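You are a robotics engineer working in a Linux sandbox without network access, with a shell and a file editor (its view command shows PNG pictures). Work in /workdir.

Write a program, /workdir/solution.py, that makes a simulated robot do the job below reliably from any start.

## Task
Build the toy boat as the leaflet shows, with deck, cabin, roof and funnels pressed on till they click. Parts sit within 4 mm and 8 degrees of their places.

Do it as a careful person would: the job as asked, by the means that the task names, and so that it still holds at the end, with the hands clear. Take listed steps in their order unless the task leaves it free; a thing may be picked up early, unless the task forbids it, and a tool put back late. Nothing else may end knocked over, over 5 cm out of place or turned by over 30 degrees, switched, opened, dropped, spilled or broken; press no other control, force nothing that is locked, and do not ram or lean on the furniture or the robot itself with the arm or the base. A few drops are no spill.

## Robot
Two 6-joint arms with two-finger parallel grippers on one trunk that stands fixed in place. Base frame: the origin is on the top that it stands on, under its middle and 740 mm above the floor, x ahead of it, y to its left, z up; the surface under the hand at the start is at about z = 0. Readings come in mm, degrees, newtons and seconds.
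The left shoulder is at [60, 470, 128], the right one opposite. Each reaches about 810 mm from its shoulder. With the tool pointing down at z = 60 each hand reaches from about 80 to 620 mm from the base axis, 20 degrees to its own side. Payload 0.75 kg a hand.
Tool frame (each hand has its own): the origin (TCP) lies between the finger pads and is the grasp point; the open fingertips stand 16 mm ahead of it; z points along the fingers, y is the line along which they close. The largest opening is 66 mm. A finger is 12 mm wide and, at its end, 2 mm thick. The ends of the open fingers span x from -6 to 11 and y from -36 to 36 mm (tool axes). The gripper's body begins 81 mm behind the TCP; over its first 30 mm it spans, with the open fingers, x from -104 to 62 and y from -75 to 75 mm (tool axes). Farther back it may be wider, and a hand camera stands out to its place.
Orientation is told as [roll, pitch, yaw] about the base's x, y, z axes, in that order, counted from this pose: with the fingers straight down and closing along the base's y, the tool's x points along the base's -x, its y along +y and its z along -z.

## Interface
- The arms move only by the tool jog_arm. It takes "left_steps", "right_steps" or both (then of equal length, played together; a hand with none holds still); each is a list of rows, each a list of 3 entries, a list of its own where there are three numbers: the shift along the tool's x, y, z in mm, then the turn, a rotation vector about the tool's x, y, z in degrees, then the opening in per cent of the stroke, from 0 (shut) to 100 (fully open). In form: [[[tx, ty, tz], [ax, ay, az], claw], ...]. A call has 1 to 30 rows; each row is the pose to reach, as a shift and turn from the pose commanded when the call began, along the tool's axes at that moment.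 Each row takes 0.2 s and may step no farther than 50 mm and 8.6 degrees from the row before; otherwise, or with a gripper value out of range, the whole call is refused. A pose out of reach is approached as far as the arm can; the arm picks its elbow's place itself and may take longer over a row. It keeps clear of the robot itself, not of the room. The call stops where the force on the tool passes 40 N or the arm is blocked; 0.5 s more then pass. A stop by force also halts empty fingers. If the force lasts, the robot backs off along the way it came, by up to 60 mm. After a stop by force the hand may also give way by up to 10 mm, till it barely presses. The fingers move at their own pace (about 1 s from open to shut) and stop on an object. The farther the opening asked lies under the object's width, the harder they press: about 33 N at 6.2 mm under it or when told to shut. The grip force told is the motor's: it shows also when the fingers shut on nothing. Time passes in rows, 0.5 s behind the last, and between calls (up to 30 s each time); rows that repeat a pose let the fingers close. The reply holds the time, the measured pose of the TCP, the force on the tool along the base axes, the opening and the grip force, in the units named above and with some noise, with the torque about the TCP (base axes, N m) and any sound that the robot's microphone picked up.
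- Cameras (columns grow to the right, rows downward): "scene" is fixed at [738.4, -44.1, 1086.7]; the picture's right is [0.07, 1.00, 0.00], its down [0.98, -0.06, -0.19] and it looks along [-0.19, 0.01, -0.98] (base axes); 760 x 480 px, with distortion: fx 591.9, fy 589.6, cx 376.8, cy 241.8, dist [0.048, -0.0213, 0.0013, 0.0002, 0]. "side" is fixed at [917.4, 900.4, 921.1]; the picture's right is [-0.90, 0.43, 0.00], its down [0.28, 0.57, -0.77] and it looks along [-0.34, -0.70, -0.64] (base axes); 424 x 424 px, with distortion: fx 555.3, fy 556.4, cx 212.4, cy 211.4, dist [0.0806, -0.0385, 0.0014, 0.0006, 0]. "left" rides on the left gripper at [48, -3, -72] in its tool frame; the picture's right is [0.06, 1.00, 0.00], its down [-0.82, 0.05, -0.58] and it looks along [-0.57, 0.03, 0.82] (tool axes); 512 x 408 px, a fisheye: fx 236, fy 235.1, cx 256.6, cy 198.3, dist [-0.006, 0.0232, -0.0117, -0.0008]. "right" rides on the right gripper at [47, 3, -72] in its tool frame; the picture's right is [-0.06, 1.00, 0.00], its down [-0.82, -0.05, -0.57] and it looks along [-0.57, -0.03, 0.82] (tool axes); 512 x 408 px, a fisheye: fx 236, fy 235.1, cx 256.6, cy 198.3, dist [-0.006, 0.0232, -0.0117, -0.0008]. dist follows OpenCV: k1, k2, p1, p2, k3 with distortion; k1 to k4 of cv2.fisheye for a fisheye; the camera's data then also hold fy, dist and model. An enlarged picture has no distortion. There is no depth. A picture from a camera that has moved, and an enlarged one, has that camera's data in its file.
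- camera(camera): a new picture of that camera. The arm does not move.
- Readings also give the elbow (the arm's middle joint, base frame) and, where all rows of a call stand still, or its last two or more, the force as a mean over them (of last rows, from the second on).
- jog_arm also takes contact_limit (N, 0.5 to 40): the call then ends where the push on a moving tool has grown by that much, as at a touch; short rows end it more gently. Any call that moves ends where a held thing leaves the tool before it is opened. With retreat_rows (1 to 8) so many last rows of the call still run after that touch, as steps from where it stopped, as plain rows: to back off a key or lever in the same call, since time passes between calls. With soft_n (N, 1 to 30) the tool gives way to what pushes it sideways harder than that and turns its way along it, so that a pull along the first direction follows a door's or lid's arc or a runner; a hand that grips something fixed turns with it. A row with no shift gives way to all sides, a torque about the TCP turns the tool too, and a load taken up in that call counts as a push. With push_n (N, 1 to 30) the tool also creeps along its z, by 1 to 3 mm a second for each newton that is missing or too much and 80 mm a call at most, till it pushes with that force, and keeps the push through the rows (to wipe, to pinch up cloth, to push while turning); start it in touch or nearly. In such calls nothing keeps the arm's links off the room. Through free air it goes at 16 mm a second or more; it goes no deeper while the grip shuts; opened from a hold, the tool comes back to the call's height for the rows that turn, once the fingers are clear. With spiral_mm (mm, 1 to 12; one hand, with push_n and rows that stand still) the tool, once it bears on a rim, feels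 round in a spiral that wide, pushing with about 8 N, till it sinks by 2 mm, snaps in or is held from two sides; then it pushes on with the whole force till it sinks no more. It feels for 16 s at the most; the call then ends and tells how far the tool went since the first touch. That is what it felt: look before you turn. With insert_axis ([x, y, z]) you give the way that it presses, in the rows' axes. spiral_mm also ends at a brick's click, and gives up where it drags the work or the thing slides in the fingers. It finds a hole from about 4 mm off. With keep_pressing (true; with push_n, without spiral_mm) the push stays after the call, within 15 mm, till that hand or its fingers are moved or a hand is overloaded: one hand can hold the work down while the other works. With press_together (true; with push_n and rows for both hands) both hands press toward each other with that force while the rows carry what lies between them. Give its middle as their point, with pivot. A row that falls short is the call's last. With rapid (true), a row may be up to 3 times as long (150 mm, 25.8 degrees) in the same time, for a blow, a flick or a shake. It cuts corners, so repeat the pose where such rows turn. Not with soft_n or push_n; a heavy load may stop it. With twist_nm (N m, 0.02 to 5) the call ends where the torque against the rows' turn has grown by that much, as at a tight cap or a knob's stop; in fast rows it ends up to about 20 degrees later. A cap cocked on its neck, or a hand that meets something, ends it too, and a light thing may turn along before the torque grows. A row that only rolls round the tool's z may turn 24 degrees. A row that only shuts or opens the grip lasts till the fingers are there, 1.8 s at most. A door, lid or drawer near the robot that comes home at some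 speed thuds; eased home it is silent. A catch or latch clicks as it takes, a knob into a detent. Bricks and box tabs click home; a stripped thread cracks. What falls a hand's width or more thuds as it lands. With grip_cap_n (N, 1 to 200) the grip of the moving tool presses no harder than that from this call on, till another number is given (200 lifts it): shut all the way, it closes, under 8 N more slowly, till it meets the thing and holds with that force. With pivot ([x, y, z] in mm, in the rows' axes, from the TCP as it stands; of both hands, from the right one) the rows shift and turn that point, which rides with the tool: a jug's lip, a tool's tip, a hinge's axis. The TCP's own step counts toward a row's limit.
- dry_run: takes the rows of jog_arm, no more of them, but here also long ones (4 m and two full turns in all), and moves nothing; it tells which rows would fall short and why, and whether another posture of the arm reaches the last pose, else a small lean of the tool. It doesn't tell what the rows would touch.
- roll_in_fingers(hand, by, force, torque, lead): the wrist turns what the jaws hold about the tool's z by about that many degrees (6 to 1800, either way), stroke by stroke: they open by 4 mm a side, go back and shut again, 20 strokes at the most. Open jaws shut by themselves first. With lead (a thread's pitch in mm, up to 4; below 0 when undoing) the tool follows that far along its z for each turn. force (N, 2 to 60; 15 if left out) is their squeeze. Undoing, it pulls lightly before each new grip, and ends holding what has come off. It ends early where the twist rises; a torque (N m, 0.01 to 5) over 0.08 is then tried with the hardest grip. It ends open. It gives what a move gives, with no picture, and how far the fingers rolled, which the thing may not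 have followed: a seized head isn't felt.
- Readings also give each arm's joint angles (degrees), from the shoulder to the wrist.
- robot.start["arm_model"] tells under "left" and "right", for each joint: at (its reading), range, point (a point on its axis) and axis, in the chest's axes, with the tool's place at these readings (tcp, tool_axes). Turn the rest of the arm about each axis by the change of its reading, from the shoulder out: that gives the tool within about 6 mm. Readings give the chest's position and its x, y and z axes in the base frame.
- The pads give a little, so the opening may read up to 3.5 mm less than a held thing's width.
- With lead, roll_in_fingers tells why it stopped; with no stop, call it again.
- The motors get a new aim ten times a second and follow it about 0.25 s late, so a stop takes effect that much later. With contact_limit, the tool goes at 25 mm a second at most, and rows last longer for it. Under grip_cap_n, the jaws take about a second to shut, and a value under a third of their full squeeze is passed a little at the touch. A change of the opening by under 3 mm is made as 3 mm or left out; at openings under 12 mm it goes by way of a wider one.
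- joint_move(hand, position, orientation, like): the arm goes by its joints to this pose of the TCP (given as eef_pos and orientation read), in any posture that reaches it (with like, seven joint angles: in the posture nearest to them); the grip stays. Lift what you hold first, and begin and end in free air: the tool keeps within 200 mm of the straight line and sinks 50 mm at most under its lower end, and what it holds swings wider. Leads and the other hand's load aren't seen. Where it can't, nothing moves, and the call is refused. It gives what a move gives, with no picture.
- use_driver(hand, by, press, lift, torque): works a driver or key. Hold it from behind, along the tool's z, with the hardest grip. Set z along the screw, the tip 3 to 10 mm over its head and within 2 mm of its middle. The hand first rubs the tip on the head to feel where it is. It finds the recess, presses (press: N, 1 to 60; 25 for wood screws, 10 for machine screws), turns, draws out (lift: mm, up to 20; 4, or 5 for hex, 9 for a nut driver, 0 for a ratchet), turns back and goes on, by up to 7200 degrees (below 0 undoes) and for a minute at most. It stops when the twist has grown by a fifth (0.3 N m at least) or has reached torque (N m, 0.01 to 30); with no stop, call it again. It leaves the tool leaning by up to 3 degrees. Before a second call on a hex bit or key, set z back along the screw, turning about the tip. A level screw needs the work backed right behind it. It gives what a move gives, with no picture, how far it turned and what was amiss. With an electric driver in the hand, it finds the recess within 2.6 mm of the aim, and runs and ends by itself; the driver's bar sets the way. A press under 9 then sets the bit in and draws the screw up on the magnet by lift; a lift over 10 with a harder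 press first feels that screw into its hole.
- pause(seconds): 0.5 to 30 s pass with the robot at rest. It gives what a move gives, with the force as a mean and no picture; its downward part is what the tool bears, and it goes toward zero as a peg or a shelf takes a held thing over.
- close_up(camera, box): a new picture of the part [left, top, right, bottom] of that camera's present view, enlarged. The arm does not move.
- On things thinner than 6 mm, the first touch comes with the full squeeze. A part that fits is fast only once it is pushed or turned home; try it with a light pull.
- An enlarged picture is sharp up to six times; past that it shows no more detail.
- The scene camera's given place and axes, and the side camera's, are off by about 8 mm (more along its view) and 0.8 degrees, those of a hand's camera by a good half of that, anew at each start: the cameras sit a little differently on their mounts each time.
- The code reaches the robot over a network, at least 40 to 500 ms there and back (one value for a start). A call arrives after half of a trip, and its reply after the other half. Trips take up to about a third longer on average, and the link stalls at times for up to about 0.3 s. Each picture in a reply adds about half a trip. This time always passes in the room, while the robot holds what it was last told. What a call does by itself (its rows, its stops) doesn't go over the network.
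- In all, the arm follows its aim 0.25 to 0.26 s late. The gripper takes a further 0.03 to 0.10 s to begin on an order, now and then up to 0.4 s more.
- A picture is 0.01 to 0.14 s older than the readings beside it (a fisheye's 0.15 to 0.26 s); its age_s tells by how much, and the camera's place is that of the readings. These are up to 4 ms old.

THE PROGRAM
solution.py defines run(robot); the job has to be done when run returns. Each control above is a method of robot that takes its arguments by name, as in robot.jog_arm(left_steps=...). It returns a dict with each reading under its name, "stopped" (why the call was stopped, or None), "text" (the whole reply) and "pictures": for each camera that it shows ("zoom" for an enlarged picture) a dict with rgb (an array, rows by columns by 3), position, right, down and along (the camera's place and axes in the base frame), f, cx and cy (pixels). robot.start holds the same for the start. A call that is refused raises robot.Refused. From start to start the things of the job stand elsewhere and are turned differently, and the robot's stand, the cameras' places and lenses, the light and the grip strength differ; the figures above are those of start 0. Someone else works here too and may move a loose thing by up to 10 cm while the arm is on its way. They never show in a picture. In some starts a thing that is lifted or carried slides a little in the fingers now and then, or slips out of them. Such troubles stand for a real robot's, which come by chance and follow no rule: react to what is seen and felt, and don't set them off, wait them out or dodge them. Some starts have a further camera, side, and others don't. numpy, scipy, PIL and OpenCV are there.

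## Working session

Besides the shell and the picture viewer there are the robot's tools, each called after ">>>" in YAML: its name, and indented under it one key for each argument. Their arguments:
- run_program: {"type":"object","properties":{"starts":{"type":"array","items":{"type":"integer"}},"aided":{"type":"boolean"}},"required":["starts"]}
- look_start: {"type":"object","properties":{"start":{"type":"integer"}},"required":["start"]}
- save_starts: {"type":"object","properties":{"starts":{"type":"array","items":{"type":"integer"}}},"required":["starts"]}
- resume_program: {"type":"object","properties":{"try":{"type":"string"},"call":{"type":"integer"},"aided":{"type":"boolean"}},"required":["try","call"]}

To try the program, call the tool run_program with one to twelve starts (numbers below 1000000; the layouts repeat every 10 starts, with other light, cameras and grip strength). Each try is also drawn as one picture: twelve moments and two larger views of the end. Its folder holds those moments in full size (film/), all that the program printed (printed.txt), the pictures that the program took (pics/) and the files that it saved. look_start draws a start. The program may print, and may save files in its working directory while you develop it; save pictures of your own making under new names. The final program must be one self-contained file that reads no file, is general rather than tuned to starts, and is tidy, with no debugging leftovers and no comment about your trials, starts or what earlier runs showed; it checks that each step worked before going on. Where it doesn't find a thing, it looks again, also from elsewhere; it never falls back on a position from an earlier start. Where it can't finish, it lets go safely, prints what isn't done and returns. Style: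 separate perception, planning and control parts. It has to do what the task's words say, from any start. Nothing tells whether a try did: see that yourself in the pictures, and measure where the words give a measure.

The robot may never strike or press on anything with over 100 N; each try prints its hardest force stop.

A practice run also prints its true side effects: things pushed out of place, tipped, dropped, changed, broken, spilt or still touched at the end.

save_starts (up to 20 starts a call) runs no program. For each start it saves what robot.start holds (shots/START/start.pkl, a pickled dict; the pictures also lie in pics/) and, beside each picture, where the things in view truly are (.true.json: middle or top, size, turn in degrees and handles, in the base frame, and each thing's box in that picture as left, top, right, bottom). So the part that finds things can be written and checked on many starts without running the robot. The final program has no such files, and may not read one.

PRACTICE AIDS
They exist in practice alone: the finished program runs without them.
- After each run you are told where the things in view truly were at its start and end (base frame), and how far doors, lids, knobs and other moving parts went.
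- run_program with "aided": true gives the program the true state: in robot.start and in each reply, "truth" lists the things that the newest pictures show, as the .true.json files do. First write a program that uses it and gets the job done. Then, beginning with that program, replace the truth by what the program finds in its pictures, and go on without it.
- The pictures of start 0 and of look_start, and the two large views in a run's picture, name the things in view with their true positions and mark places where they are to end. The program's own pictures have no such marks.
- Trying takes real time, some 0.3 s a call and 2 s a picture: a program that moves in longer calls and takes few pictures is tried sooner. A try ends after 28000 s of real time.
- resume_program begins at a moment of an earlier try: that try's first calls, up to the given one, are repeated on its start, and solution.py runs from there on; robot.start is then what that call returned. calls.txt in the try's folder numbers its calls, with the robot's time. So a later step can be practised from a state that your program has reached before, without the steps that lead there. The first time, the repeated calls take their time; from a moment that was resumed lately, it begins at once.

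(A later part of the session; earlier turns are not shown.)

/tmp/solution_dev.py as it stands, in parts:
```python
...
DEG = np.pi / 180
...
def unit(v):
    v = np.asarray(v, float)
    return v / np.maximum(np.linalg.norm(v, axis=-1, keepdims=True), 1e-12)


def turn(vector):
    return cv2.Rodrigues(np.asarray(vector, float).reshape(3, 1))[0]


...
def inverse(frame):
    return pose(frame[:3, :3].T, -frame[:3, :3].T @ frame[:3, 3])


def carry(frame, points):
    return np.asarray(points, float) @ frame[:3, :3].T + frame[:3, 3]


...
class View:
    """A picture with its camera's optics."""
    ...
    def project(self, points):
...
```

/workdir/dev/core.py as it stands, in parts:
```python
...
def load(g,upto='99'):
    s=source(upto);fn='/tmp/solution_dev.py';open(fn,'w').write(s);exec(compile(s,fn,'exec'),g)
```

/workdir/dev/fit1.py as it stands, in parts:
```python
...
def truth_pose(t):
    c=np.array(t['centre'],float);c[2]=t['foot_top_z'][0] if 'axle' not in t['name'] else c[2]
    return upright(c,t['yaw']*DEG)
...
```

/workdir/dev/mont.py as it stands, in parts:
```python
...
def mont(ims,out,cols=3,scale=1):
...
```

```bash
cd /workdir && cat src/50_world.py src/70_arm.py dev/e6.py dev/core.py dev/mk.py
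```

```text
# ======================================================================================
# Perception: one filter over the poses of the parts, the hands and the cameras
# ======================================================================================

class Body:
    """Something whose pose is estimated relative to a parent, or to the base if it has none."""

    def __init__(self, name, shape=None):
        self.name, self.shape = name, shape
        self.parent, self.local, self.slot = None, np.eye(4), None

    @property
    def pose(self):
        return self.local if self.parent is None else self.parent.pose @ self.local

    def own_slope(self):
        return np.eye(6)

    def nudge(self, change):
        self.local = twisted(self.local, change)

    def rides_on(self, other):
        return self is other or (self.parent is not None and self.parent.rides_on(other))


class Linkage(Body):
    """An arm's joints.  Its estimated state is how far each joint truly is from its reading."""

    TURNING = [0, 1, 3, 4, 5, 6]

    def __init__(self, name, model, chest):
        super().__init__(name)
        self.home = np.radians(model["at"])[self.TURNING]
        self.limits = np.radians(model["range"])[self.TURNING]
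        self.points = carry(chest, model["point"])[self.TURNING]
        self.axes = unit(np.array(model["axis"])[self.TURNING] @ chest[:3, :3].T)
        self.tool = chest @ pose(Rotation.from_matrix(np.array(model["tool_axes"]).T).as_matrix(), model["tcp"])
        self.shoulder, self.wrist_length = self.points[1], np.linalg.norm(self.tool[:3, 3] - self.points[4])
        self.joints, self.offsets, self.reading = self.home, np.zeros(6), self.tool

    def forward(self, joints):
        """The tool's pose, and its twist for a turn of each joint."""
        frame, axes, points = np.eye(4), np.zeros((6, 3)), np.zeros((6, 3))
        for k in range(6):
            axes[k], points[k] = frame[:3, :3] @ self.axes[k], carry(frame, self.points[k])
            rotation = turn(self.axes[k] * (joints[k] - self.home[k]))
            frame = frame @ pose(rotation, self.points[k] - rotation @ self.points[k])
        frame = frame @ self.tool
        return frame, np.c_[np.cross(axes, frame[:3, 3] - points) @ frame[:3, :3], axes @ frame[:3, :3]].T

    def solve(self, target, joints):
        """The joints near those given that bring the model's tool as close to the target as they can."""
        weights = np.r_[1, 1, 1, 300, 300, 300]
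        for _ in range(25):
            frame, slope = self.forward(joints)
            slope, miss = slope * weights[:, None], twist_between(frame, target) * weights
            step = np.linalg.solve(slope.T @ slope + 25 * np.eye(6), slope.T @ miss)
            joints = joints + step * min(1, 0.3 / (np.abs(step).max() + 1e-12))
            joints[2] = max(joints[2], 12 * DEG)
            if np.abs(step).max() < 1e-5:
                break
        return joints

    def moved(self, change):
        """What the tool's pose would read after that change of the joints."""
        return self.reading @ inverse(self.forward(self.joints)[0]) @ self.forward(self.joints + change)[0]

    def take(self, reading, joints):
        self.reading, self.joints = reading, self.solve(reading, joints)
        self.nudge(0)

    def own_slope(self):
        return self.slope

    def nudge(self, change):
        self.offsets = self.offsets + change
        self.local, self.slope = self.moved(self.offsets), self.forward(self.joints + self.offsets)[1]


class World:
    """A Kalman filter whose state is a twist for each body."""

    def __init__(self):
        self.bodies, self.covariance = [], np.zeros((0, 0))

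    def put(self, body, parent, local, doubt):
        """Start a body's estimate afresh."""
        if body.slot is None:
            body.slot = slice(len(self.covariance), len(self.covariance) + 6)
            self.bodies.append(body)
            self.covariance = np.pad(self.covariance, (0, 6))
        body.parent, body.local = parent, local
        self.covariance[body.slot] = self.covariance[:, body.slot] = 0
        self.loosen(body, doubt)
        return body

    def loosen(self, body, doubt):
        self.covariance[body.slot, body.slot] += doubt

    def fade(self, body, kept, doubt):
        """Let a body's offset from its parent drift back to nothing, give or take the doubt."""
        body.local = twisted(np.eye(4), kept * twist_between(np.eye(4), body.local))
        self.covariance[body.slot] *= kept
        self.covariance[:, body.slot] *= kept
        self.loosen(body, (1 - kept ** 2) * doubt)

    def slope(self, body):
        slope = np.zeros((6, len(self.covariance)))
        if body is not None:
            if body.parent is not None:
                slope = twist_map(inverse(body.local)) @ self.slope(body.parent)
            slope[:, body.slot] += body.own_slope()
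        return slope

    def relative(self, body, base=None):
        """A body's pose in the frame of another, that pose's slope over the state, and its doubt."""
        frame = body.pose if base is None else inverse(base.pose) @ body.pose
        slope = self.slope(body) - twist_map(inverse(frame)) @ self.slope(base)
        return frame, slope, slope @ self.covariance @ slope.T + spread(1e-3, 1e-4)

    def attach(self, body, parent):
        """From now on the body moves with that parent."""
        frame, slope, _ = self.relative(body, parent)
        change = np.eye(len(self.covariance))
        change[body.slot] = slope
        self.covariance = change @ self.covariance @ change.T
        body.parent, body.local = parent, frame

    def absorb(self, slope, doubt, fitted, information):
        """Take in a fit that was held by `doubt` and ended the twist `fitted` from what was expected."""
        belief = np.linalg.inv(doubt)
        gain = self.covariance @ slope.T @ belief
        self.covariance -= gain @ (doubt - np.linalg.inv(belief + information)) @ gain.T
        self.covariance = (self.covariance + self.covariance.T) / 2
        change = gain @ fitted
        for body in self.bodies:
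            body.nudge(change[body.slot])

    def tell(self, body, base, frame, doubt):
        """Take in that a body is at a pose in the frame of `base`, give or take the doubt."""
        expected, slope, own = self.relative(body, base)
        self.absorb(slope, own, own @ np.linalg.solve(own + doubt, twist_between(expected, frame)), np.linalg.inv(doubt))


# ======================================================================================
# Control: one arm with soft, sticky joints
# ======================================================================================

STROKE = 66.0
SAG = np.array([0, -1.3, -0.5, 0, 0, 0]) * DEG
STICTION = np.array([0.17, 1.2, 0.55, 0.13, 0.25, 0.2]) * DEG
HAND_PLAY = spread(0.35, 0.12)


def read_pose(reply, side):
    rotation = Rotation.from_euler("xyz", reply[side + "_orientation"], degrees=True).as_matrix()
    return pose(rotation @ FINGERS_DOWN, reply[side + "_eef_pos"])


class Arm:
    """Moves the true hand, as the filter knows it, by leading each joint by its friction."""

    def __init__(self, robot, side, world):
        start = robot.start
        self.robot, self.side, self.world = robot, side, world
        chest = pose(np.array(start["chest axes"], float).T, start["chest position"])
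        self.linkage = Linkage(side + " arm", start["arm_model"][side], chest)
        world.put(self.linkage, None, np.eye(4), np.diag(np.array([0.7, 0.7, 1, 1.3, 1.6, 2.5]) * DEG) ** 2)
        self.hand = world.put(Body(side + " hand"), self.linkage, np.eye(4), HAND_PLAY)
        self.take(start)
        self.command, self.opening, self.stopped = self.linkage.reading, STROKE, None
        self.sag, self.way, self.held = np.zeros(6), np.zeros(6), None

    def take(self, reply):
        reading = read_pose(reply, self.side)
        self.linkage.take(reading, np.radians(reply[self.side + "_joint angles"])[Linkage.TURNING])
        self.width, self.force = reply[self.side + "_grip_width"], np.array(reply[self.side + "_wrist_force"], float)
        self.reply = reply

    def send(self, commands, opening=None, **options):
        """Play commanded poses as rows.  Returns False if the call was stopped."""
        self.opening = self.opening if opening is None else float(np.clip(opening, 0, STROKE))
        rows, last = [], self.command
        for command in commands:
            step = twist_between(last, command)
            count = int(max(np.linalg.norm(step[:3]) / 48, np.linalg.norm(step[3:]) / (8.3 * DEG))) + 1
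            rows += [twisted(last, step * (k + 1) / count) for k in range(count)]
            last = command
        before = self.linkage.joints
        for first in range(0, len(rows), 30):
            steps = [twist_between(self.command, row) for row in rows[first:first + 30]]
            steps = [[s[:3].tolist(), np.degrees(s[3:]).tolist(), 100 * self.opening / STROKE] for s in steps]
            self.take(self.robot.jog_arm(**{self.side + "_steps": steps}, **options))
            self.command, self.stopped = rows[first:first + 30][-1], self.reply["stopped"]
            if self.stopped:
                self.command = self.linkage.moved(self.sag)
                break
        travel = np.linalg.norm(self.linkage.joints - before)
        self.world.fade(self.hand, np.exp(-travel / (25 * DEG)), HAND_PLAY)
        return not self.stopped

    def lead(self):
        """How far each joint's command lies ahead of the joint."""
        linkage = self.linkage
        aim = linkage.forward(linkage.joints)[0] @ inverse(linkage.reading) @ self.command
        return linkage.solve(aim, linkage.joints) - linkage.joints

    def change_for(self, target, change=np.zeros(6)):
        """The change of the joints that brings the true hand to the target."""
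        linkage = self.linkage
        aim = linkage.forward(linkage.joints)[0] @ inverse(linkage.reading) @ target @ inverse(self.hand.local)
        return linkage.solve(aim, linkage.joints + linkage.offsets + change) - linkage.joints - linkage.offsets

    def follow(self, targets, opening=None):
        """Move the true hand through poses a row apart."""
        changes = [np.zeros(6)]
        for target in targets:
            changes.append(self.change_for(target, changes[-1]))
        steps = np.diff(changes, axis=0)
        ways = np.tanh(steps / (0.08 * DEG))
        commands = [self.linkage.moved(change + self.sag + STICTION * way)
                    for change, way in zip(changes + changes[-1:], [ways[0], *ways, ways[-1]])]
        before = self.linkage.joints
        done = self.send(commands, opening)
        if done:
            sliding = (np.abs(self.linkage.joints - before) > 0.5 * DEG) & (np.abs(ways[-1]) > 0.9)
            self.sag += 0.5 * sliding * np.clip(self.lead() - STICTION * ways[-1] - self.sag, -DEG, DEG)
        return done

    def go(self, target, pace=30.0, opening=None):
        """Move the true hand along a straight line, `pace` mm a row."""
        start = self.hand.pose
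        step = twist_between(start, target)
        count = int(max(np.linalg.norm(step[:3]) / pace, np.linalg.norm(step[3:]) / (7 * DEG))) + 1
        return self.follow([twisted(start, step * (k + 1) / count) for k in range(count)], opening)

    def trim(self, tip, target, tolerance, tries=10):
        """Bring a frame that rides on the hand to a target, within tolerances along its axes.

        Only the joints that help are moved; the others rest inside their friction.
        """
        pushing = np.zeros(6)
        for attempt in range(tries + 1):
            miss = twist_between(self.hand.pose @ tip, target) / tolerance
            if np.abs(miss).max() <= 1 or attempt == tries:
                break
            slope = twist_map(inverse(tip)) @ self.linkage.slope / tolerance[:, None]
            change = sparse_change(slope, miss)
            way, before = np.sign(change), self.linkage.joints
            lead = np.where(way * pushing > 0, self.lead(), self.sag + 0.7 * STICTION * way)
            lead = np.clip(lead, self.sag - 1.8 * STICTION, self.sag + 1.8 * STICTION)
            if not self.send([self.linkage.moved(change + lead)] * 2):
                break
            pushing = way
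        return twist_between(self.hand.pose @ tip, target)

    def grip(self, opening):
        self.send([self.command], opening)


def sparse_change(slope, miss):
    """The joint change that leaves the least miss, when each joint that moves has its price."""
    best, least = np.zeros(6), miss @ miss
    for chosen in range(1, 64):
        moving = [k for k in range(6) if chosen >> k & 1]
        part = slope[:, moving]
        change = np.linalg.solve(part.T @ part + np.eye(len(moving)) / (2 * DEG) ** 2, part.T @ miss)
        scatter = np.linalg.norm(part * (0.02 * DEG + 0.08 * STICTION[moving]), axis=0)
        cost = np.sum((part @ change - miss) ** 2) + np.sum(np.minimum(scatter, 1.5) ** 2) / 3
        if cost < least:
            best, least = np.zeros(6), cost
            best[moving] = change
    return best
def tool(p,yaw=0,tilt=0): return pose(turn(UP*yaw*DEG)@turn(-EY*tilt*DEG)@FINGERS_DOWN,p)
def run(robot):
    np.set_printoptions(suppress=True,precision=2,linewidth=200)
    W=World();R=Arm(robot,'right',W);L=Arm(robot,'left',W);rng=np.random.default_rng(0)
    def err(a,P): M=a.hand.pose;return np.r_[M[:3,3]-P[:3,3],turn_vector(M[:3,:3]@P[:3,:3].T)/DEG]
    tol=np.r_[.3,.3,1.5,np.array([.7,.7,.5])*DEG]
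    for a,c,yaw,tilt in ((R,(440,-120,110),0,0),(L,(430,-50,130),-90,35)):
        send=a.send;n=[0]
        def s2(*x,**k):
            r=send(*x,**k);n[0]+=1
            if verbose: print('      e',err(a,P),'lead',a.lead()/DEG)
            return r
        a.send=s2
        for k in range(8):
            verbose=False
            P=tool(c+rng.uniform(-15,15,3),yaw+rng.uniform(-20,20),tilt);tip=inverse(P)@upright(P[:3,3]-[0,0,30],0)
            a.go(shift(*rng.uniform(-30,10,2),60)@P);a.go(shift(0,0,20)@P);e0=err(a,shift(0,0,20)@P);a.go(P,5);e1=err(a,P);n[0]=0
            verbose=k in(2,3)
            m=a.trim(tip,P@tip,tol);verbose=False
            print(a.side,'above',e0[:3],'down',e1,'trim',n[0],m[:3],m[3:]/DEG,'sag',a.sag/DEG)
            Q=shift(0,0,-4)@a.hand.pose;a.go(Q,2);print('     4 lower',err(a,Q))
        a.go(tool([330,-420 if a is R else 480,240]))
import re,json,os,glob,pickle,sys
W='/workdir/'
def params():
    t=open(W+'src/30_models.tpl').read()
    P={k:float(v) for k,v in re.findall(r'<(\w+)=(-?[\d.]+)>',t)}
    if os.path.exists(W+'src/params.json'): P.update({k:v for k,v in json.load(open(W+'src/params.json')).items() if k in P})
    return P
def models_src(P=None,nd=None):
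    P=P or params()
    fmt=(lambda k,v:repr(float(v))) if nd is None else (lambda k,v:'%g'%round(v,3 if '_s' in k and abs(v)<1.01 and k[-2:] in('sx','sy') else nd))
    return re.sub(r'<(\w+)(=-?[\d.]+)?>',lambda m:fmt(m.group(1),P[m.group(1)]),open(W+'src/30_models.tpl').read())
def source(upto='99',nd=None):
    out=''
    for f in sorted(glob.glob(W+'src/[0-9]*')):
        if os.path.basename(f)[:2]>upto: continue
        out+=models_src(nd=nd) if f.endswith('.tpl') else open(f).read()
    return out
def load(g,upto='99'):
    s=source(upto);fn='/tmp/solution_dev.py';open(fn,'w').write(s);exec(compile(s,fn,'exec'),g)
import sys;sys.path.insert(0,'/workdir/dev')
import core
s=core.source()
for f in sys.argv[1:]: s+='\n\n'+open('/workdir/dev/'+f+'.py').read()
open('/workdir/solution.py','w').write(s)
compile(s,'solution.py','exec')
```

```bash
cd /workdir && cat dev/fit1.py dev/t_fing.py dev/draw.py dev/mont.py dev/v1.py dev/armerr2.py; ls runs runs/008_start0 runs/008_start0/film; ls start0/pics
```

```text
import sys;sys.path.insert(0,'/workdir/dev')
import core,pickle,time,json;core.load(globals(),'49')
from draw import overlay
from mont import mont
np.set_printoptions(suppress=True,linewidth=220,precision=2)
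def shapes():
    return {'boat hull':hull_shape(),'boat deck':deck_shape(),'paddle wheel axle':axle_shape(),'ballast weight':ballast_shape(),'boat cabin':cabin_shape(),'cabin roof':roof_shape(),'boat funnel':funnel_shape(),'white lifebuoy':buoy_shape(WHITE),'orange lifebuoy':buoy_shape(ORANGE),'toy captain':captain_shape(),'boat mast':mast_shape()}
def truth_pose(t):
    c=np.array(t['centre'],float);c[2]=t['foot_top_z'][0] if 'axle' not in t['name'] else c[2]
    return upright(c,t['yaw']*DEG)
def things(start):
    T=start['truth'];return T['things'] if isinstance(T,dict) else T
def rpy(o): return Rotation.from_euler('xyz',o,degrees=True).as_matrix()@FINGERS_DOWN
def handeye0(start,side): return inverse(pose(rpy(start[side+'_orientation']),start[side+'_eef_pos']))@View(start['pictures'][side]).told
def calib_fingers(view,X0,width):
    E=inverse(X0);G=twist_map(X0);doubt=G@spread([4,4,4],.5)@G.T
    return locate(view,finger_shape(width),E,doubt)
if __name__=='__main__':
    ims=[]
    for i in range(20):
        s=pickle.load(open(f'shots/{i}/start.pkl','rb'))
        for side in ('left','right'):
            v=View(s['pictures'][side]);X0=handeye0(s,side);t=time.time();r=calib_fingers(v,X0,s[side+'_grip_width'])
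            X=inverse(r.frame);print(i,side,X[:3,3]-X0[:3,3],twist_between(X0,X)[3:]/DEG,'%.2f %.2f t%.2f'%(r.match,r.colour,time.time()-t))
            if i<3: ims.append(overlay(v,[r],1.5)[100:550,100:650])
    mont(ims,'v/a.png',3)
from tune import *
groups=[]
def grp(X0,views):
    G=twist_map(X0);doubt=G@spread([4,4,4],.45)@G.T
    return dict(X0=X0,expected=inverse(X0),doubt=doubt,views=views)
for run in ('005_start4','005_start7'):
    st,P=pics(run)
    for side in ('left','right'):
        V=[(View(p['pic']),'finger_shape(%.1f)'%p['jog']['r'][side+'_grip_width'],None) for p in P if p['tag']=='fing' and p['cam']==side and p['jog']['grip']>10]
        print([v[1] for v in V])
        groups.append(grp(handeye0(st,side),V))
for i in range(20):
    s=pickle.load(open(f'shots/{i}/start.pkl','rb'))
    for side in ('left','right'):
        groups.append(grp(handeye0(s,side),[(View(s['pictures'][side]),'finger_shape(%.1f)'%round(s[side+'_grip_width']),None)]))
for g in groups:
    v,e,_=g['views'][0];g['frame']=locate(v,eval(e),g['expected'],g['doubt']).frame
new=tune(groups,'finger_shape',iters=10,sig=2,reaches=[8,8,6,6,5,4,4,3,3,3])
D=np.array([np.r_[inverse(g['frame'])[:3,3]-g['X0'][:3,3],twist_between(g['X0'],inverse(g['frame']))[3:]/DEG] for g in groups])
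print(D[:4],D.mean(0),D.std(0))
if 'store' in sys.argv: store(new)
ims=[]
for g in groups[1:4:2]:
    for k in (1,5,7): ims.append(overlay(g['views'][k][0],[g['s'][k]],1.3))
mont(ims,'v/a.png',3)
import cv2,numpy as np
def overlay(view,items,scale=1.5,text='',crop=None):
    im=(255*(view.rgb[...,::-1]/255.)**0.75).astype(np.uint8);im=cv2.resize(im,None,fx=scale,fy=scale,interpolation=cv2.INTER_CUBIC)
    allp=[]
    for it in items:
        if hasattr(it,'detail'):
            o,sl,w,res=it.detail;px=o.in_picture(view,it.frame)[0];good=w>0.25*np.percentile(w,80)
        elif isinstance(it,tuple):
            o,fr=it;px=o.in_picture(view,fr)[0];good=None
        else: continue
        allp.append(px)
        for k,p in enumerate(px):
            c=(255,255,0) if good is None else (0,255,0) if good[k] else (255,0,255)
            q=((p+.5)*scale-.5)*16;cv2.circle(im,(int(q[0]),int(q[1])),12,c,-1,cv2.LINE_AA,4)
    if crop and allp:
        p=np.vstack(allp)*scale;c=(p.min(0)+p.max(0))/2;h=crop//2
        im=cv2.getRectSubPix(im,(crop,crop),(float(int(c[0]))+.5,float(int(c[1]))+.5))
    cv2.putText(im,text,(5,18),0,.5,(0,255,255),1,cv2.LINE_AA);return im
import cv2,numpy as np,sys
def mont(ims,out,cols=3,scale=1):
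    ims=[cv2.imread(f) if isinstance(f,str) else f for f in ims]
    h=max(i.shape[0] for i in ims); w=max(i.shape[1] for i in ims)
    ims=[cv2.copyMakeBorder(i,0,h-i.shape[0],0,w-i.shape[1],0) for i in ims]
    cols=min(cols,len(ims))
    while len(ims)%cols: ims.append(np.zeros_like(ims[0]))
    M=np.vstack([np.hstack(ims[k:k+cols]) for k in range(0,len(ims),cols)])
    if scale!=1: M=cv2.resize(M,None,fx=scale,fy=scale,interpolation=cv2.INTER_AREA if scale<1 else cv2.INTER_CUBIC)
    cv2.imwrite(out,M)
if __name__=='__main__': mont(sys.argv[3:],sys.argv[1],int(sys.argv[2]))
import pickle,sys;sys.path.insert(0,'dev')
from mont import *
D=pickle.load(open(sys.argv[1]+'/log.pkl','rb'))
P=[l for l in D['log'] if l['kind']=='pic']
if len(sys.argv)==2:
    print([(i,l['cam'][0],l['tag'].split()[-1],'z' if l['box'] else '') for i,l in enumerate(P)])
else:
    ims=[]
    for i in map(int,sys.argv[3:]):
        im=P[i]['pic']['rgb'][...,::-1].copy();cv2.putText(im,str(i),(5,20),0,.6,(0,255,255),2);ims.append(im)
    mont(ims,'v/a.png',int(sys.argv[2]))
from fit1 import *
from kin import Kin
D=pickle.load(open('data/armerr.pkl','rb'))
ROUND=('boat funnel','white lifebuoy','orange lifebuoy','toy captain','boat mast')
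for model in ('dq','dq+he','dq+he+base'):
  print(model)
  for k,L in D.items():
    names=list(dict.fromkeys(o['name'] for o in L));n=18+6*len(names)
    sd=np.r_[np.full(6,3*DEG),np.r_[[.7]*3,[.3*DEG]*3]*(1 if 'he' in model else 1e-3),np.r_[[3]*3,[2*DEG]*3]*(1 if 'base' in model else 1e-4),np.tile([.3,.3,.3,.1*DEG,.1*DEG,.3*DEG],len(names))]
    H=np.diag(1/sd**2);b=np.zeros(n);rows=[]
    for o in L:
        r=o['read'];_,J=o['kin'].fk(o['q'],True);Jt=np.vstack([r[:3,:3].T@J[:3],r[:3,:3].T@J[3:]])
        E=inverse(r@o['X'])@o['W'];z=twist_between(E,o['frame'])
        M=-twist_map(inverse(o['W'])@r)
        A=np.zeros((6,n));A[:,:6]=M@Jt;A[:,6:12]=M;A[:,12:18]=-twist_map(inverse(o['W'])@shift(500,0,0));i=18+6*names.index(o['name']);A[:,i:i+6]=np.eye(6)
        I=o['info']*0.25
        if o['name'] in ROUND: I[5,:]=I[:,5]=0
        if 'axle' in o['name']: I[3,:]=I[:,3]=0
        C=M@spread(.3,.1)@M.T;I=I@np.linalg.inv(np.eye(6)+C@I)
        H+=A.T@I@A;b+=A.T@I@z;rows.append((o,A,z,I))
    x=np.linalg.solve(H,b);chi=[(z-A@x)@I@(z-A@x) for o,A,z,I in rows]
    print(k,'dq',x[:6]/DEG,'he',x[6:9],x[9:12]/DEG,'base',x[12:15],x[15:18]/DEG,'chi %.1f'%np.mean(chi))
    if model=='dq+he':
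        for o,A,z,I in rows:
            e=z-A@x
            if o['name'] not in ROUND and 'ball' not in o['name']: print('    ',o['name'][-6:],o['W'][:3,:3]@e[:3],o['W'][:3,:3]@e[3:]/DEG,np.degrees(o['kin'].ik(o['cmd'],o['q'])-o['q']).round(1))
runs:
002_start5
003_start5
004_start5
005_start4
005_start7
006_start0
007_start0
008_start0

runs/008_start0:
calls.txt
film
film.png
pics
printed.txt
solution.py

runs/008_start0/film:
00_0s.png
01_17s.png
02_40s.png
03_57s.png
04_73s.png
05_98s.png
06_117s.png
07_148s.png
08_175s.png
09_208s.png
10_260s.png
11_303s.png
000_left.json
000_left.png
000_right.json
000_right.png
000_scene.json
000_scene.png
000_side.json
000_side.png
```

View /workdir/start0/pics/000_scene.png

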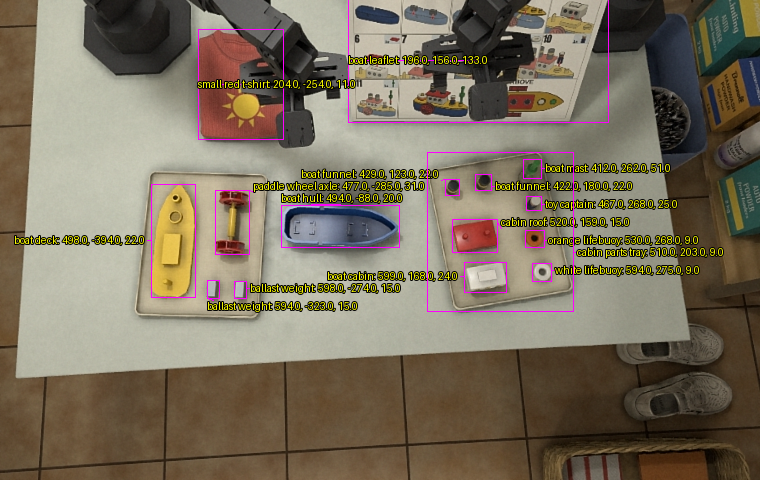

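View /workdir/runs/008_start0/film.png

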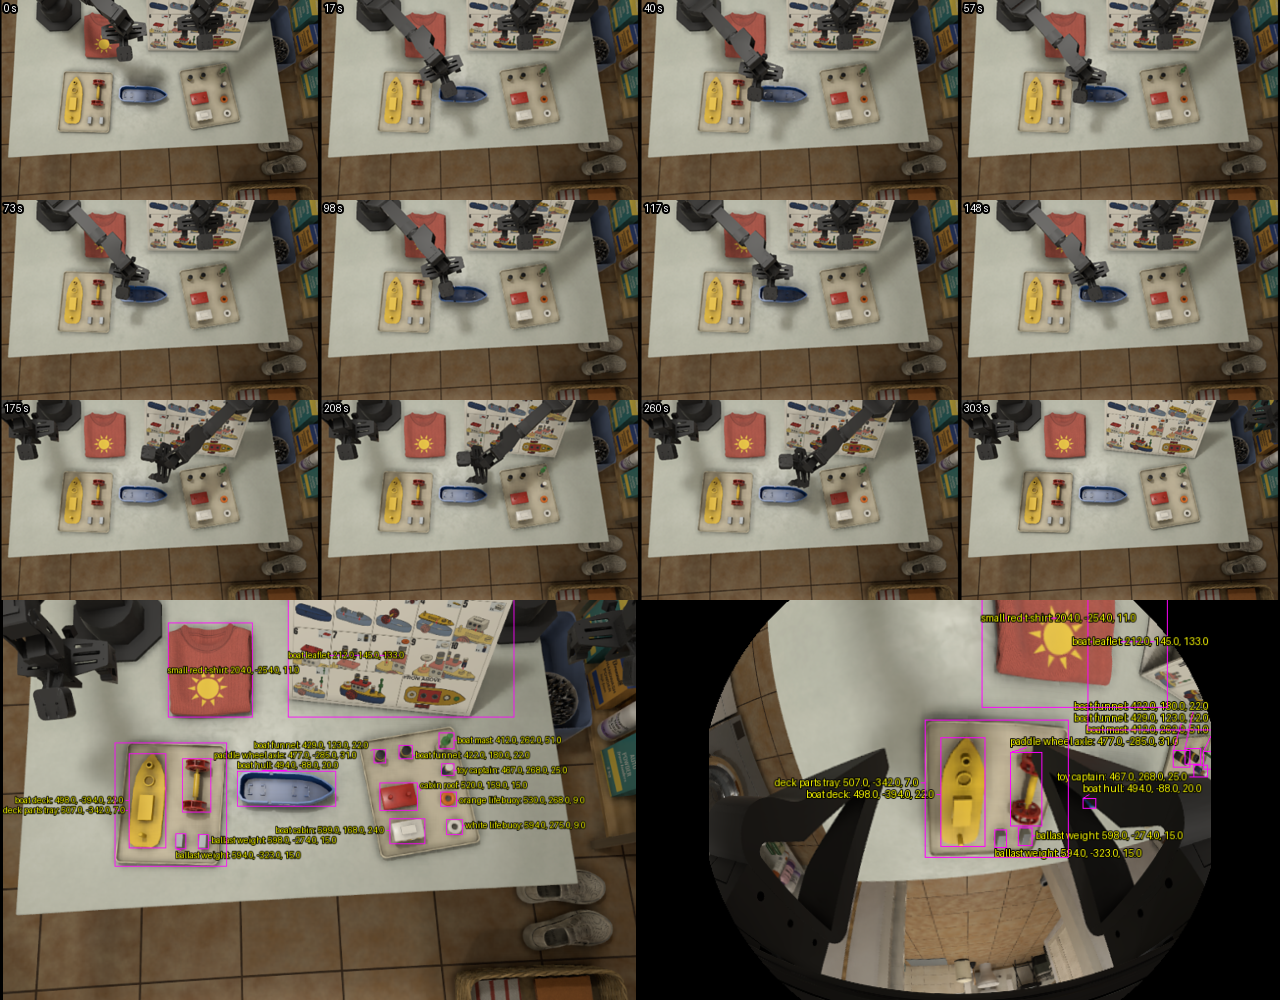

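View /workdir/start0/pics/000_side.png

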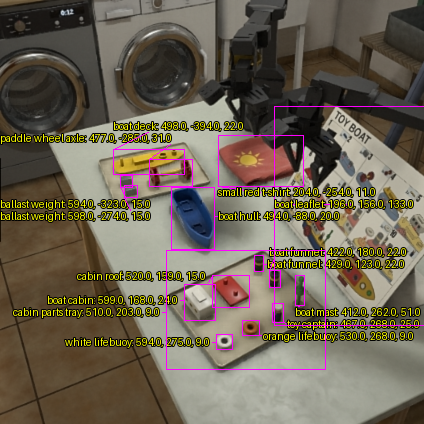

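```bash
cd /workdir && python - <<'E'
import json,glob
t=json.load(open(glob.glob('shots/0/pics/*scene.true.json')[0]))
T=t['things'] if isinstance(t,dict) else t
for x in T: print({k:v for k,v in x.items() if k!='box'})
E
ls runs/002_start5/pics runs/003_start5/pics runs/004_start5/pics | head -80; ls v
```

```text
{'name': 'boat hull', 'centre': [494.0, -88.0, 20.0], 'size': [210.0, 70.0, 40.0], 'yaw': 85.0, 'tilt': 0, 'foot_top_z': [0.0, 40.0]}
{'name': 'ballast weight', 'centre': [594.0, -323.0, 15.0], 'size': [30.0, 16.0, 22.0], 'yaw': 175.0, 'tilt': 0, 'foot_top_z': [4.0, 26.0]}
{'name': 'ballast weight', 'centre': [598.0, -274.0, 15.0], 'size': [30.0, 16.0, 22.0], 'yaw': 175.0, 'tilt': 0, 'foot_top_z': [4.0, 26.0]}
{'name': 'paddle wheel axle', 'centre': [477.0, -285.0, 31.0], 'size': [107.0, 52.0, 52.0], 'yaw': 175.0, 'tilt': 0, 'foot_top_z': [5.0, 57.0]}
{'name': 'boat mast', 'centre': [412.0, 262.0, 51.0], 'size': [19.0, 19.0, 93.0], 'yaw': 97.0, 'tilt': 0, 'foot_top_z': [4.0, 97.0]}
{'name': 'toy captain', 'centre': [467.0, 268.0, 25.0], 'size': [18.0, 18.0, 41.0], 'yaw': 97.0, 'tilt': 0, 'foot_top_z': [4.0, 45.0]}
{'name': 'orange lifebuoy', 'centre': [530.0, 268.0, 9.0], 'size': [33.0, 31.0, 10.0], 'yaw': 97.0, 'tilt': 0, 'foot_top_z': [4.0, 14.0]}
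{'name': 'white lifebuoy', 'centre': [594.0, 275.0, 9.0], 'size': [33.0, 31.0, 10.0], 'yaw': 97.0, 'tilt': 0, 'foot_top_z': [4.0, 14.0]}
{'name': 'boat deck', 'centre': [498.0, -394.0, 22.0], 'size': [210.0, 70.0, 35.0], 'yaw': 175.0, 'tilt': 0, 'foot_top_z': [4.0, 39.0]}
{'name': 'boat cabin', 'centre': [599.0, 168.0, 24.0], 'size': [66.0, 40.0, 39.0], 'yaw': 97.0, 'tilt': 0, 'foot_top_z': [4.0, 43.0]}
{'name': 'cabin roof', 'centre': [520.0, 159.0, 15.0], 'size': [76.0, 50.0, 22.0], 'yaw': 97.0, 'tilt': 0, 'foot_top_z': [4.0, 26.0]}
{'name': 'boat funnel', 'centre': [429.0, 123.0, 22.0], 'size': [21.0, 21.0, 36.0], 'yaw': 97.0, 'tilt': 0, 'foot_top_z': [4.0, 40.0]}
{'name': 'boat funnel', 'centre': [422.0, 180.0, 22.0], 'size': [21.0, 21.0, 36.0], 'yaw': 97.0, 'tilt': 0, 'foot_top_z': [4.0, 40.0]}
{'name': 'boat leaflet', 'centre': [196.0, 156.0, 133.0], 'size': [420.0, 193.0, 265.0], 'yaw': 87.0, 'tilt': 0, 'foot_top_z': [0.0, 265.0]}
{'name': 'small red t-shirt', 'centre': [204.0, -254.0, 11.0], 'corners': [[304.0, -164.0, 17.0], [101.0, -157.0, 2.0], [104.0, -349.0, 10.0], [299.0, -342.0, 19.0]], 'top_z': 34.0, 'own_corners': [[95.0, -281.0, 12.0], [95.0, -207.0, 8.0], [174.0, -188.0, 9.0], [176.0, -319.0, 11.0]], 'lies_open': 0.27, 'neck': [92.0, -259.0, 8.0]}
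{'name': 'cabin parts tray', 'centre': [510.0, 203.0, 9.0], 'size': [220.0, 270.0, 18.0], 'yaw': 97.0, 'tilt': 0, 'foot_top_z': [0.0, 18.0]}
runs/002_start5/pics:
000_left.json
000_left.png
000_right.json
000_right.png
000_scene.json
000_scene.png
000_side.json
000_side.png
001_zoom.json
001_zoom.png
002_zoom.json
002_zoom.png
003_zoom.json
003_zoom.png
004_zoom.json
004_zoom.png
005_zoom.json
005_zoom.png
006_zoom.json
006_zoom.png
007_zoom.json
007_zoom.png
008_zoom.json
008_zoom.png
009_zoom.json
009_zoom.png
010_zoom.json
010_zoom.png
011_zoom.json
011_zoom.png
012_zoom.json
012_zoom.png
013_zoom.json
013_zoom.png

runs/003_start5/pics:
000_left.json
000_left.png
000_right.json
000_right.png
000_scene.json
000_scene.png
000_side.json
000_side.png
002_right.json
002_right.png
003_zoom.json
003_zoom.png
004_zoom.json
004_zoom.png
006_right.json
006_right.png
007_zoom.json
007_zoom.png
094_right.json
094_right.png
096_right.json
096_right.png
097_zoom.json
097_zoom.png

runs/004_start5/pics:
000_left.json
000_left.png
000_right.json
000_right.png
000_scene.json
000_scene.png
000_side.json
000_side.png
a.png
b.png
c.png
d.png
e.png
m0.png
m4.png
m8.png
```

```bash
cd /workdir && python dev/mont.py v/a.png 4 runs/002_start5/pics/00[1-9]_zoom.png runs/002_start5/pics/01[0-3]_zoom.png && python -c "
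import cv2;im=cv2.imread('v/a.png');print(im.shape);cv2.imwrite('v/a.png',cv2.resize(im,None,fx=.45,fy=.45,interpolation=cv2.INTER_AREA))"
```

```text
(1916, 3040, 3)
```

View /workdir/v/a.png

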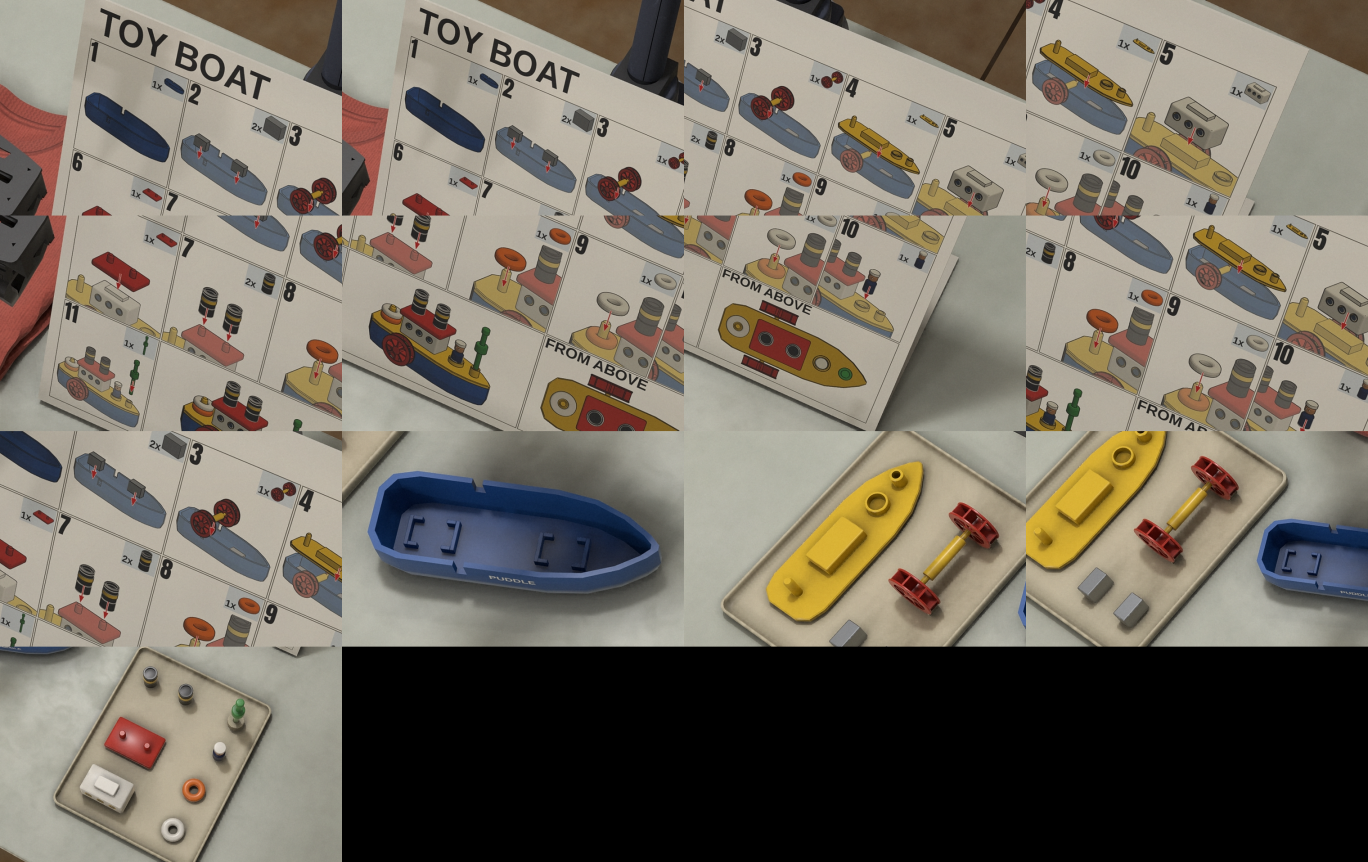

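```bash
cd /workdir && python - <<'E'
import json,glob,pickle,cv2,numpy as np,sys
sys.path.insert(0,'dev');from mont import mont
for i in range(10):
    S={}
    for f in glob.glob(f'shots/{i}/pics/*.true.json')+glob.glob(f'shots/{i+10}/pics/*.true.json'):
        t=json.load(open(f));T=t['things'] if isinstance(t,dict) else t
        for x in T: S[x['name']]=x
    print(i,[(n[-9:],S[n]['centre'][:2],S[n].get('yaw')) for n in S if n in('boat leaflet','boat hull','cabin parts tray','deck parts tray')],[n for n in S if not any(k in n for k in('boat','tray','buoy','capt','axle','ballast','roof','shirt'))])
F=sorted(glob.glob('runs/008_start0/film/*'))
ims=[cv2.imread(F[k]) for k in (7,8,9,10,11)];print(ims[0].shape)
h,w=ims[0].shape[:2]
mont([i[:h*5//10,w*4//10:] for i in ims],'v/a.png',3,1.2)
s=pickle.load(open('shots/0/start.pkl','rb'));print(s['arm_model']['left']);print(s.keys(),s['pictures']['left'].keys())
E
grep -n "left" runs/008_start0/printed.txt | cut -c1-150 | head -20
```

```text
0 [('boat hull', [494.0, -88.0], 85.0), ('t leaflet', [196.0, 156.0], 87.0), ('arts tray', [510.0, 203.0], 97.0)] []
1 [('boat hull', [479.0, -74.0], 115.0), ('t leaflet', [193.0, 72.0], 89.0), ('arts tray', [523.0, -342.0], 100.0), ('arts tray', [492.0, 198.0], 95.0)] []
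2 [('boat hull', [480.0, -78.0], 77.0), ('t leaflet', [193.0, 76.0], 99.0), ('arts tray', [506.0, 186.0], 88.0), ('arts tray', [518.0, -326.0], 85.0)] []
3 [('boat hull', [481.0, -47.0], 89.0), ('t leaflet', [198.0, 119.0], 89.0), ('arts tray', [524.0, -318.0], 84.0), ('arts tray', [522.0, 192.0], 92.0)] []
4 [('boat hull', [485.0, -66.0], 123.0), ('t leaflet', [198.0, 104.0], 88.0), ('arts tray', [496.0, 189.0], 91.0)] []
5 [('boat hull', [445.0, -101.0], 111.0), ('t leaflet', [188.0, 75.0], 92.0), ('arts tray', [511.0, -354.0], 84.0), ('arts tray', [505.0, 189.0], 91.0)] []
6 [('boat hull', [463.0, -84.0], 120.0), ('t leaflet', [190.0, 73.0], 83.0), ('arts tray', [518.0, 204.0], 94.0)] []
7 [('boat hull', [477.0, -72.0], 101.0), ('t leaflet', [186.0, 145.0], 81.0), ('arts tray', [502.0, 190.0], 92.0)] []
8 [('boat hull', [459.0, -77.0], 87.0), ('t leaflet', [178.0, 130.0], 86.0), ('arts tray', [506.0, 190.0], 86.0)] []
9 [('boat hull', [484.0, -39.0], 85.0), ('t leaflet', [196.0, 136.0], 88.0), ('arts tray', [489.0, 204.0], 94.0)] []
(400, 640, 3)
{'at': [51.53, 15.84, 0.0, 66.41, 0.02, 98.55, 51.49], 'range': [[-175.0, 175.0], [-104.0, 70.0], [0.0, 0.0], [2.0, 178.0], [-175.0, 175.0], [-105.0, 126.0], [-175.0, 175.0]], 'point': [[60.0, 470.0, -48.0], [60.0, 470.0, 0.0], [60.0, 470.0, 0.0], [146.6, 361.1, 272.4], [269.9, 205.9, 299.4], [331.5, 128.3, 312.9], [330.6, 129.5, 208.1]], 'axis': [[0.0, 0.0, -1.0], [0.7829, 0.6221, 0.0], [0.0, 0.0, 0.0], [0.7829, 0.6221, 0.0], [-0.6165, 0.7757, -0.1349], [0.7829, 0.6221, -0.0003], [0.0089, -0.0108, 0.9999]], 'slides': [False, False, False, False, False, False, False], 'tcp': [329.8, 130.5, 113.1], 'tool_axes': [[-1.0, -0.0001, 0.0081], [0.0, 0.9999, 0.0108], [-0.0081, 0.0108, -0.9999]]}
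dict_keys(['stopped', 'text', 'time_s', 'left_eef_pos', 'left_orientation', 'left_wrist_force', 'left_torque', 'left_grip_width', 'left_grip_force', 'left_joint angles', 'left_elbow', 'right_eef_pos', 'right_orientation', 'right_wrist_force', 'right_torque', 'right_grip_width', 'right_grip_force', 'right_joint angles', 'right_elbow', 'chest position', 'chest axes', 'pictures', 'arm_model']) dict_keys(['position', 'right', 'down', 'along', 'f', 'cx', 'cy', 'fy', 'dist', 'model', 'age_s', 'rgb'])
31:left above [-0.42  0.52 -5.61] down [-1.32  0.12 -3.61  0.16  0.3   0.1 ] trim 10 [ 1.51  0.07 -0.98] [-0.03 -0.16  0.19] sag [-0.05  0.06 -0.87  0
33:left above [-0.48  0.79 -1.81] down [ 0.92 -0.91  2.59 -0.1  -0.02  0.05] trim 4 [ 0.24  0.23 -1.29] [-0.15 -0.28  0.12] sag [-0.03  0.29 -1.05 -0.
40:left above [ 1.16 -0.66 -2.52] down [-0.14  0.24 -4.12  0.28  0.34 -0.14] trim 5 [ 0.12 -0.04 -0.48] [ 0.01 -0.16 -0.07] sag [-0.03 -0.1  -0.35  0.
48:left above [1.21 0.34 2.55] down [ 1.51  0.94 -0.85  0.1  -0.03  0.18] trim 6 [-0.25 -0.25  1.05] [ 0.17 -0.13  0.08] sag [ 0.   -0.12 -0.19 -0.17 
50:left above [-0.21  1.76 -8.  ] down [ 1.29  0.06  1.3  -0.02 -0.33  0.02] trim 4 [-0.25 -0.11 -1.3 ] [ 0.09 -0.25 -0.22] sag [-0.04 -0.23 -0.47  0.
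52:left above [ 2.03 -0.7   0.67] down [ 1.23  0.5  -3.73  0.2   0.25  0.33] trim 10 [ 0.77 -0.95  1.64] [-0.1  -0.41 -0.02] sag [-0.   -0.26 -0.5   0
54:left above [-1.14 -0.83  3.97] down [-1.14 -0.73 -0.33 -0.14  0.13 -0.1 ] trim 10 [-1.37  1.11 -3.75] [0.31 0.35 0.11] sag [-0.09  0.14 -0.99 -0.12
56:left above [ 2.28  1.16 -0.84] down [ 0.38  0.16 -0.24  0.08  0.1  -0.  ] trim 4 [-0.01 -0.15 -0.56] [-0.17 -0.13  0.2 ] sag [ 0.1  -0.08 -0.6  -0.
```

View /workdir/v/a.png

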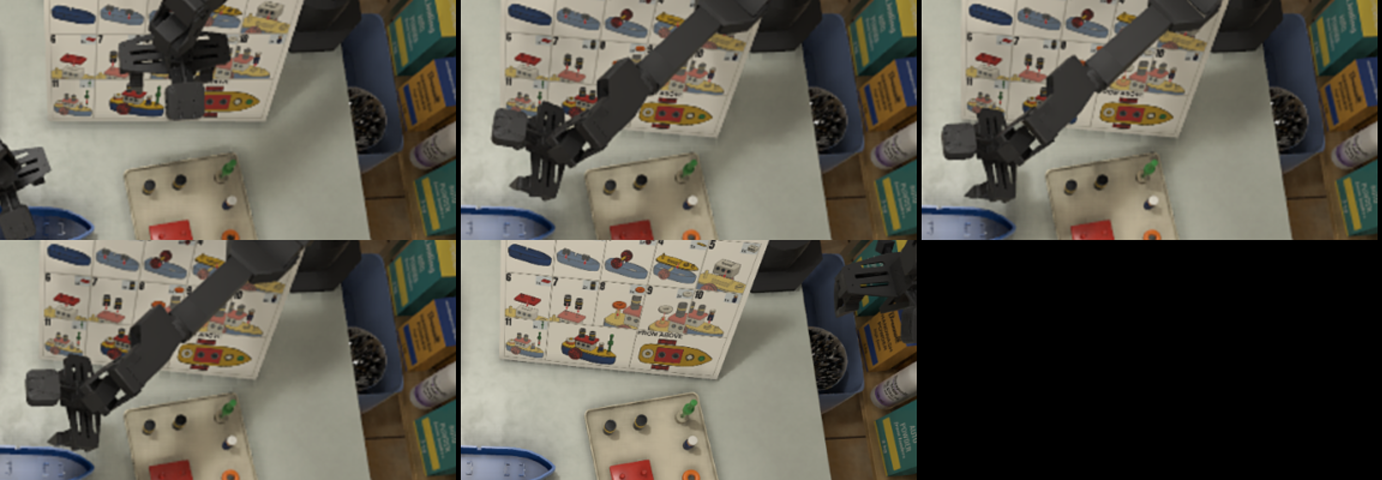

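```bash
cd /workdir && cat > dev/leaf.py <<'E'
from fit1 import *
import glob
core.load(globals(),'59')
ims=[]
for i in map(int,sys.argv[2:]):
    s=pickle.load(open(f'shots/{i}/start.pkl','rb'))
    cam=sys.argv[1]
    if cam not in s['pictures']: continue
    S={}
    for f in glob.glob(f'shots/{i}/pics/*.true.json'):
        t=json.load(open(f));T=t['things'] if isinstance(t,dict) else t
        for x in T: S[x['name']]=x
    v=View(s['pictures'][cam]);L=truth_pose(S['boat leaflet']);k=1.5 if cam=='side' else 0.9
    im=cv2.resize((255*(v.rgb[...,::-1]/255)**.6).astype(np.uint8),None,fx=k,fy=k,interpolation=cv2.INTER_CUBIC)
    def line(P,c):
        p=(v.project(carry(inverse(v.told),np.array(P,float)))*k).astype(np.int32);cv2.polylines(im,[p],False,c,1,cv2.LINE_AA)
    line(carry(L,[(210,-96,0),(210,38,265),(-210,38,265),(-210,-96,0),(210,-96,0),(210,96,0),(210,38,265)]),(0,0,255))
    for side in('left','right'):
        P=np.array(s['arm_model'][side]['point'])+s['chest position'];d=P[3]-P[1];ax=np.array(s['arm_model'][side]['axis'][1])
        b=P[1]+turn(-ax*11.3*DEG)@unit(d)*300
        line([P[1],b,P[3],P[5],s[side+'_eef_pos']],(0,255,0))
    ims.append(im)
mont(ims,'v/a.png',2 if cam=='side' else 2)
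E
python dev/leaf.py side 0 7 8 9 10 17 | tail -3
```

```text
(no output)
```

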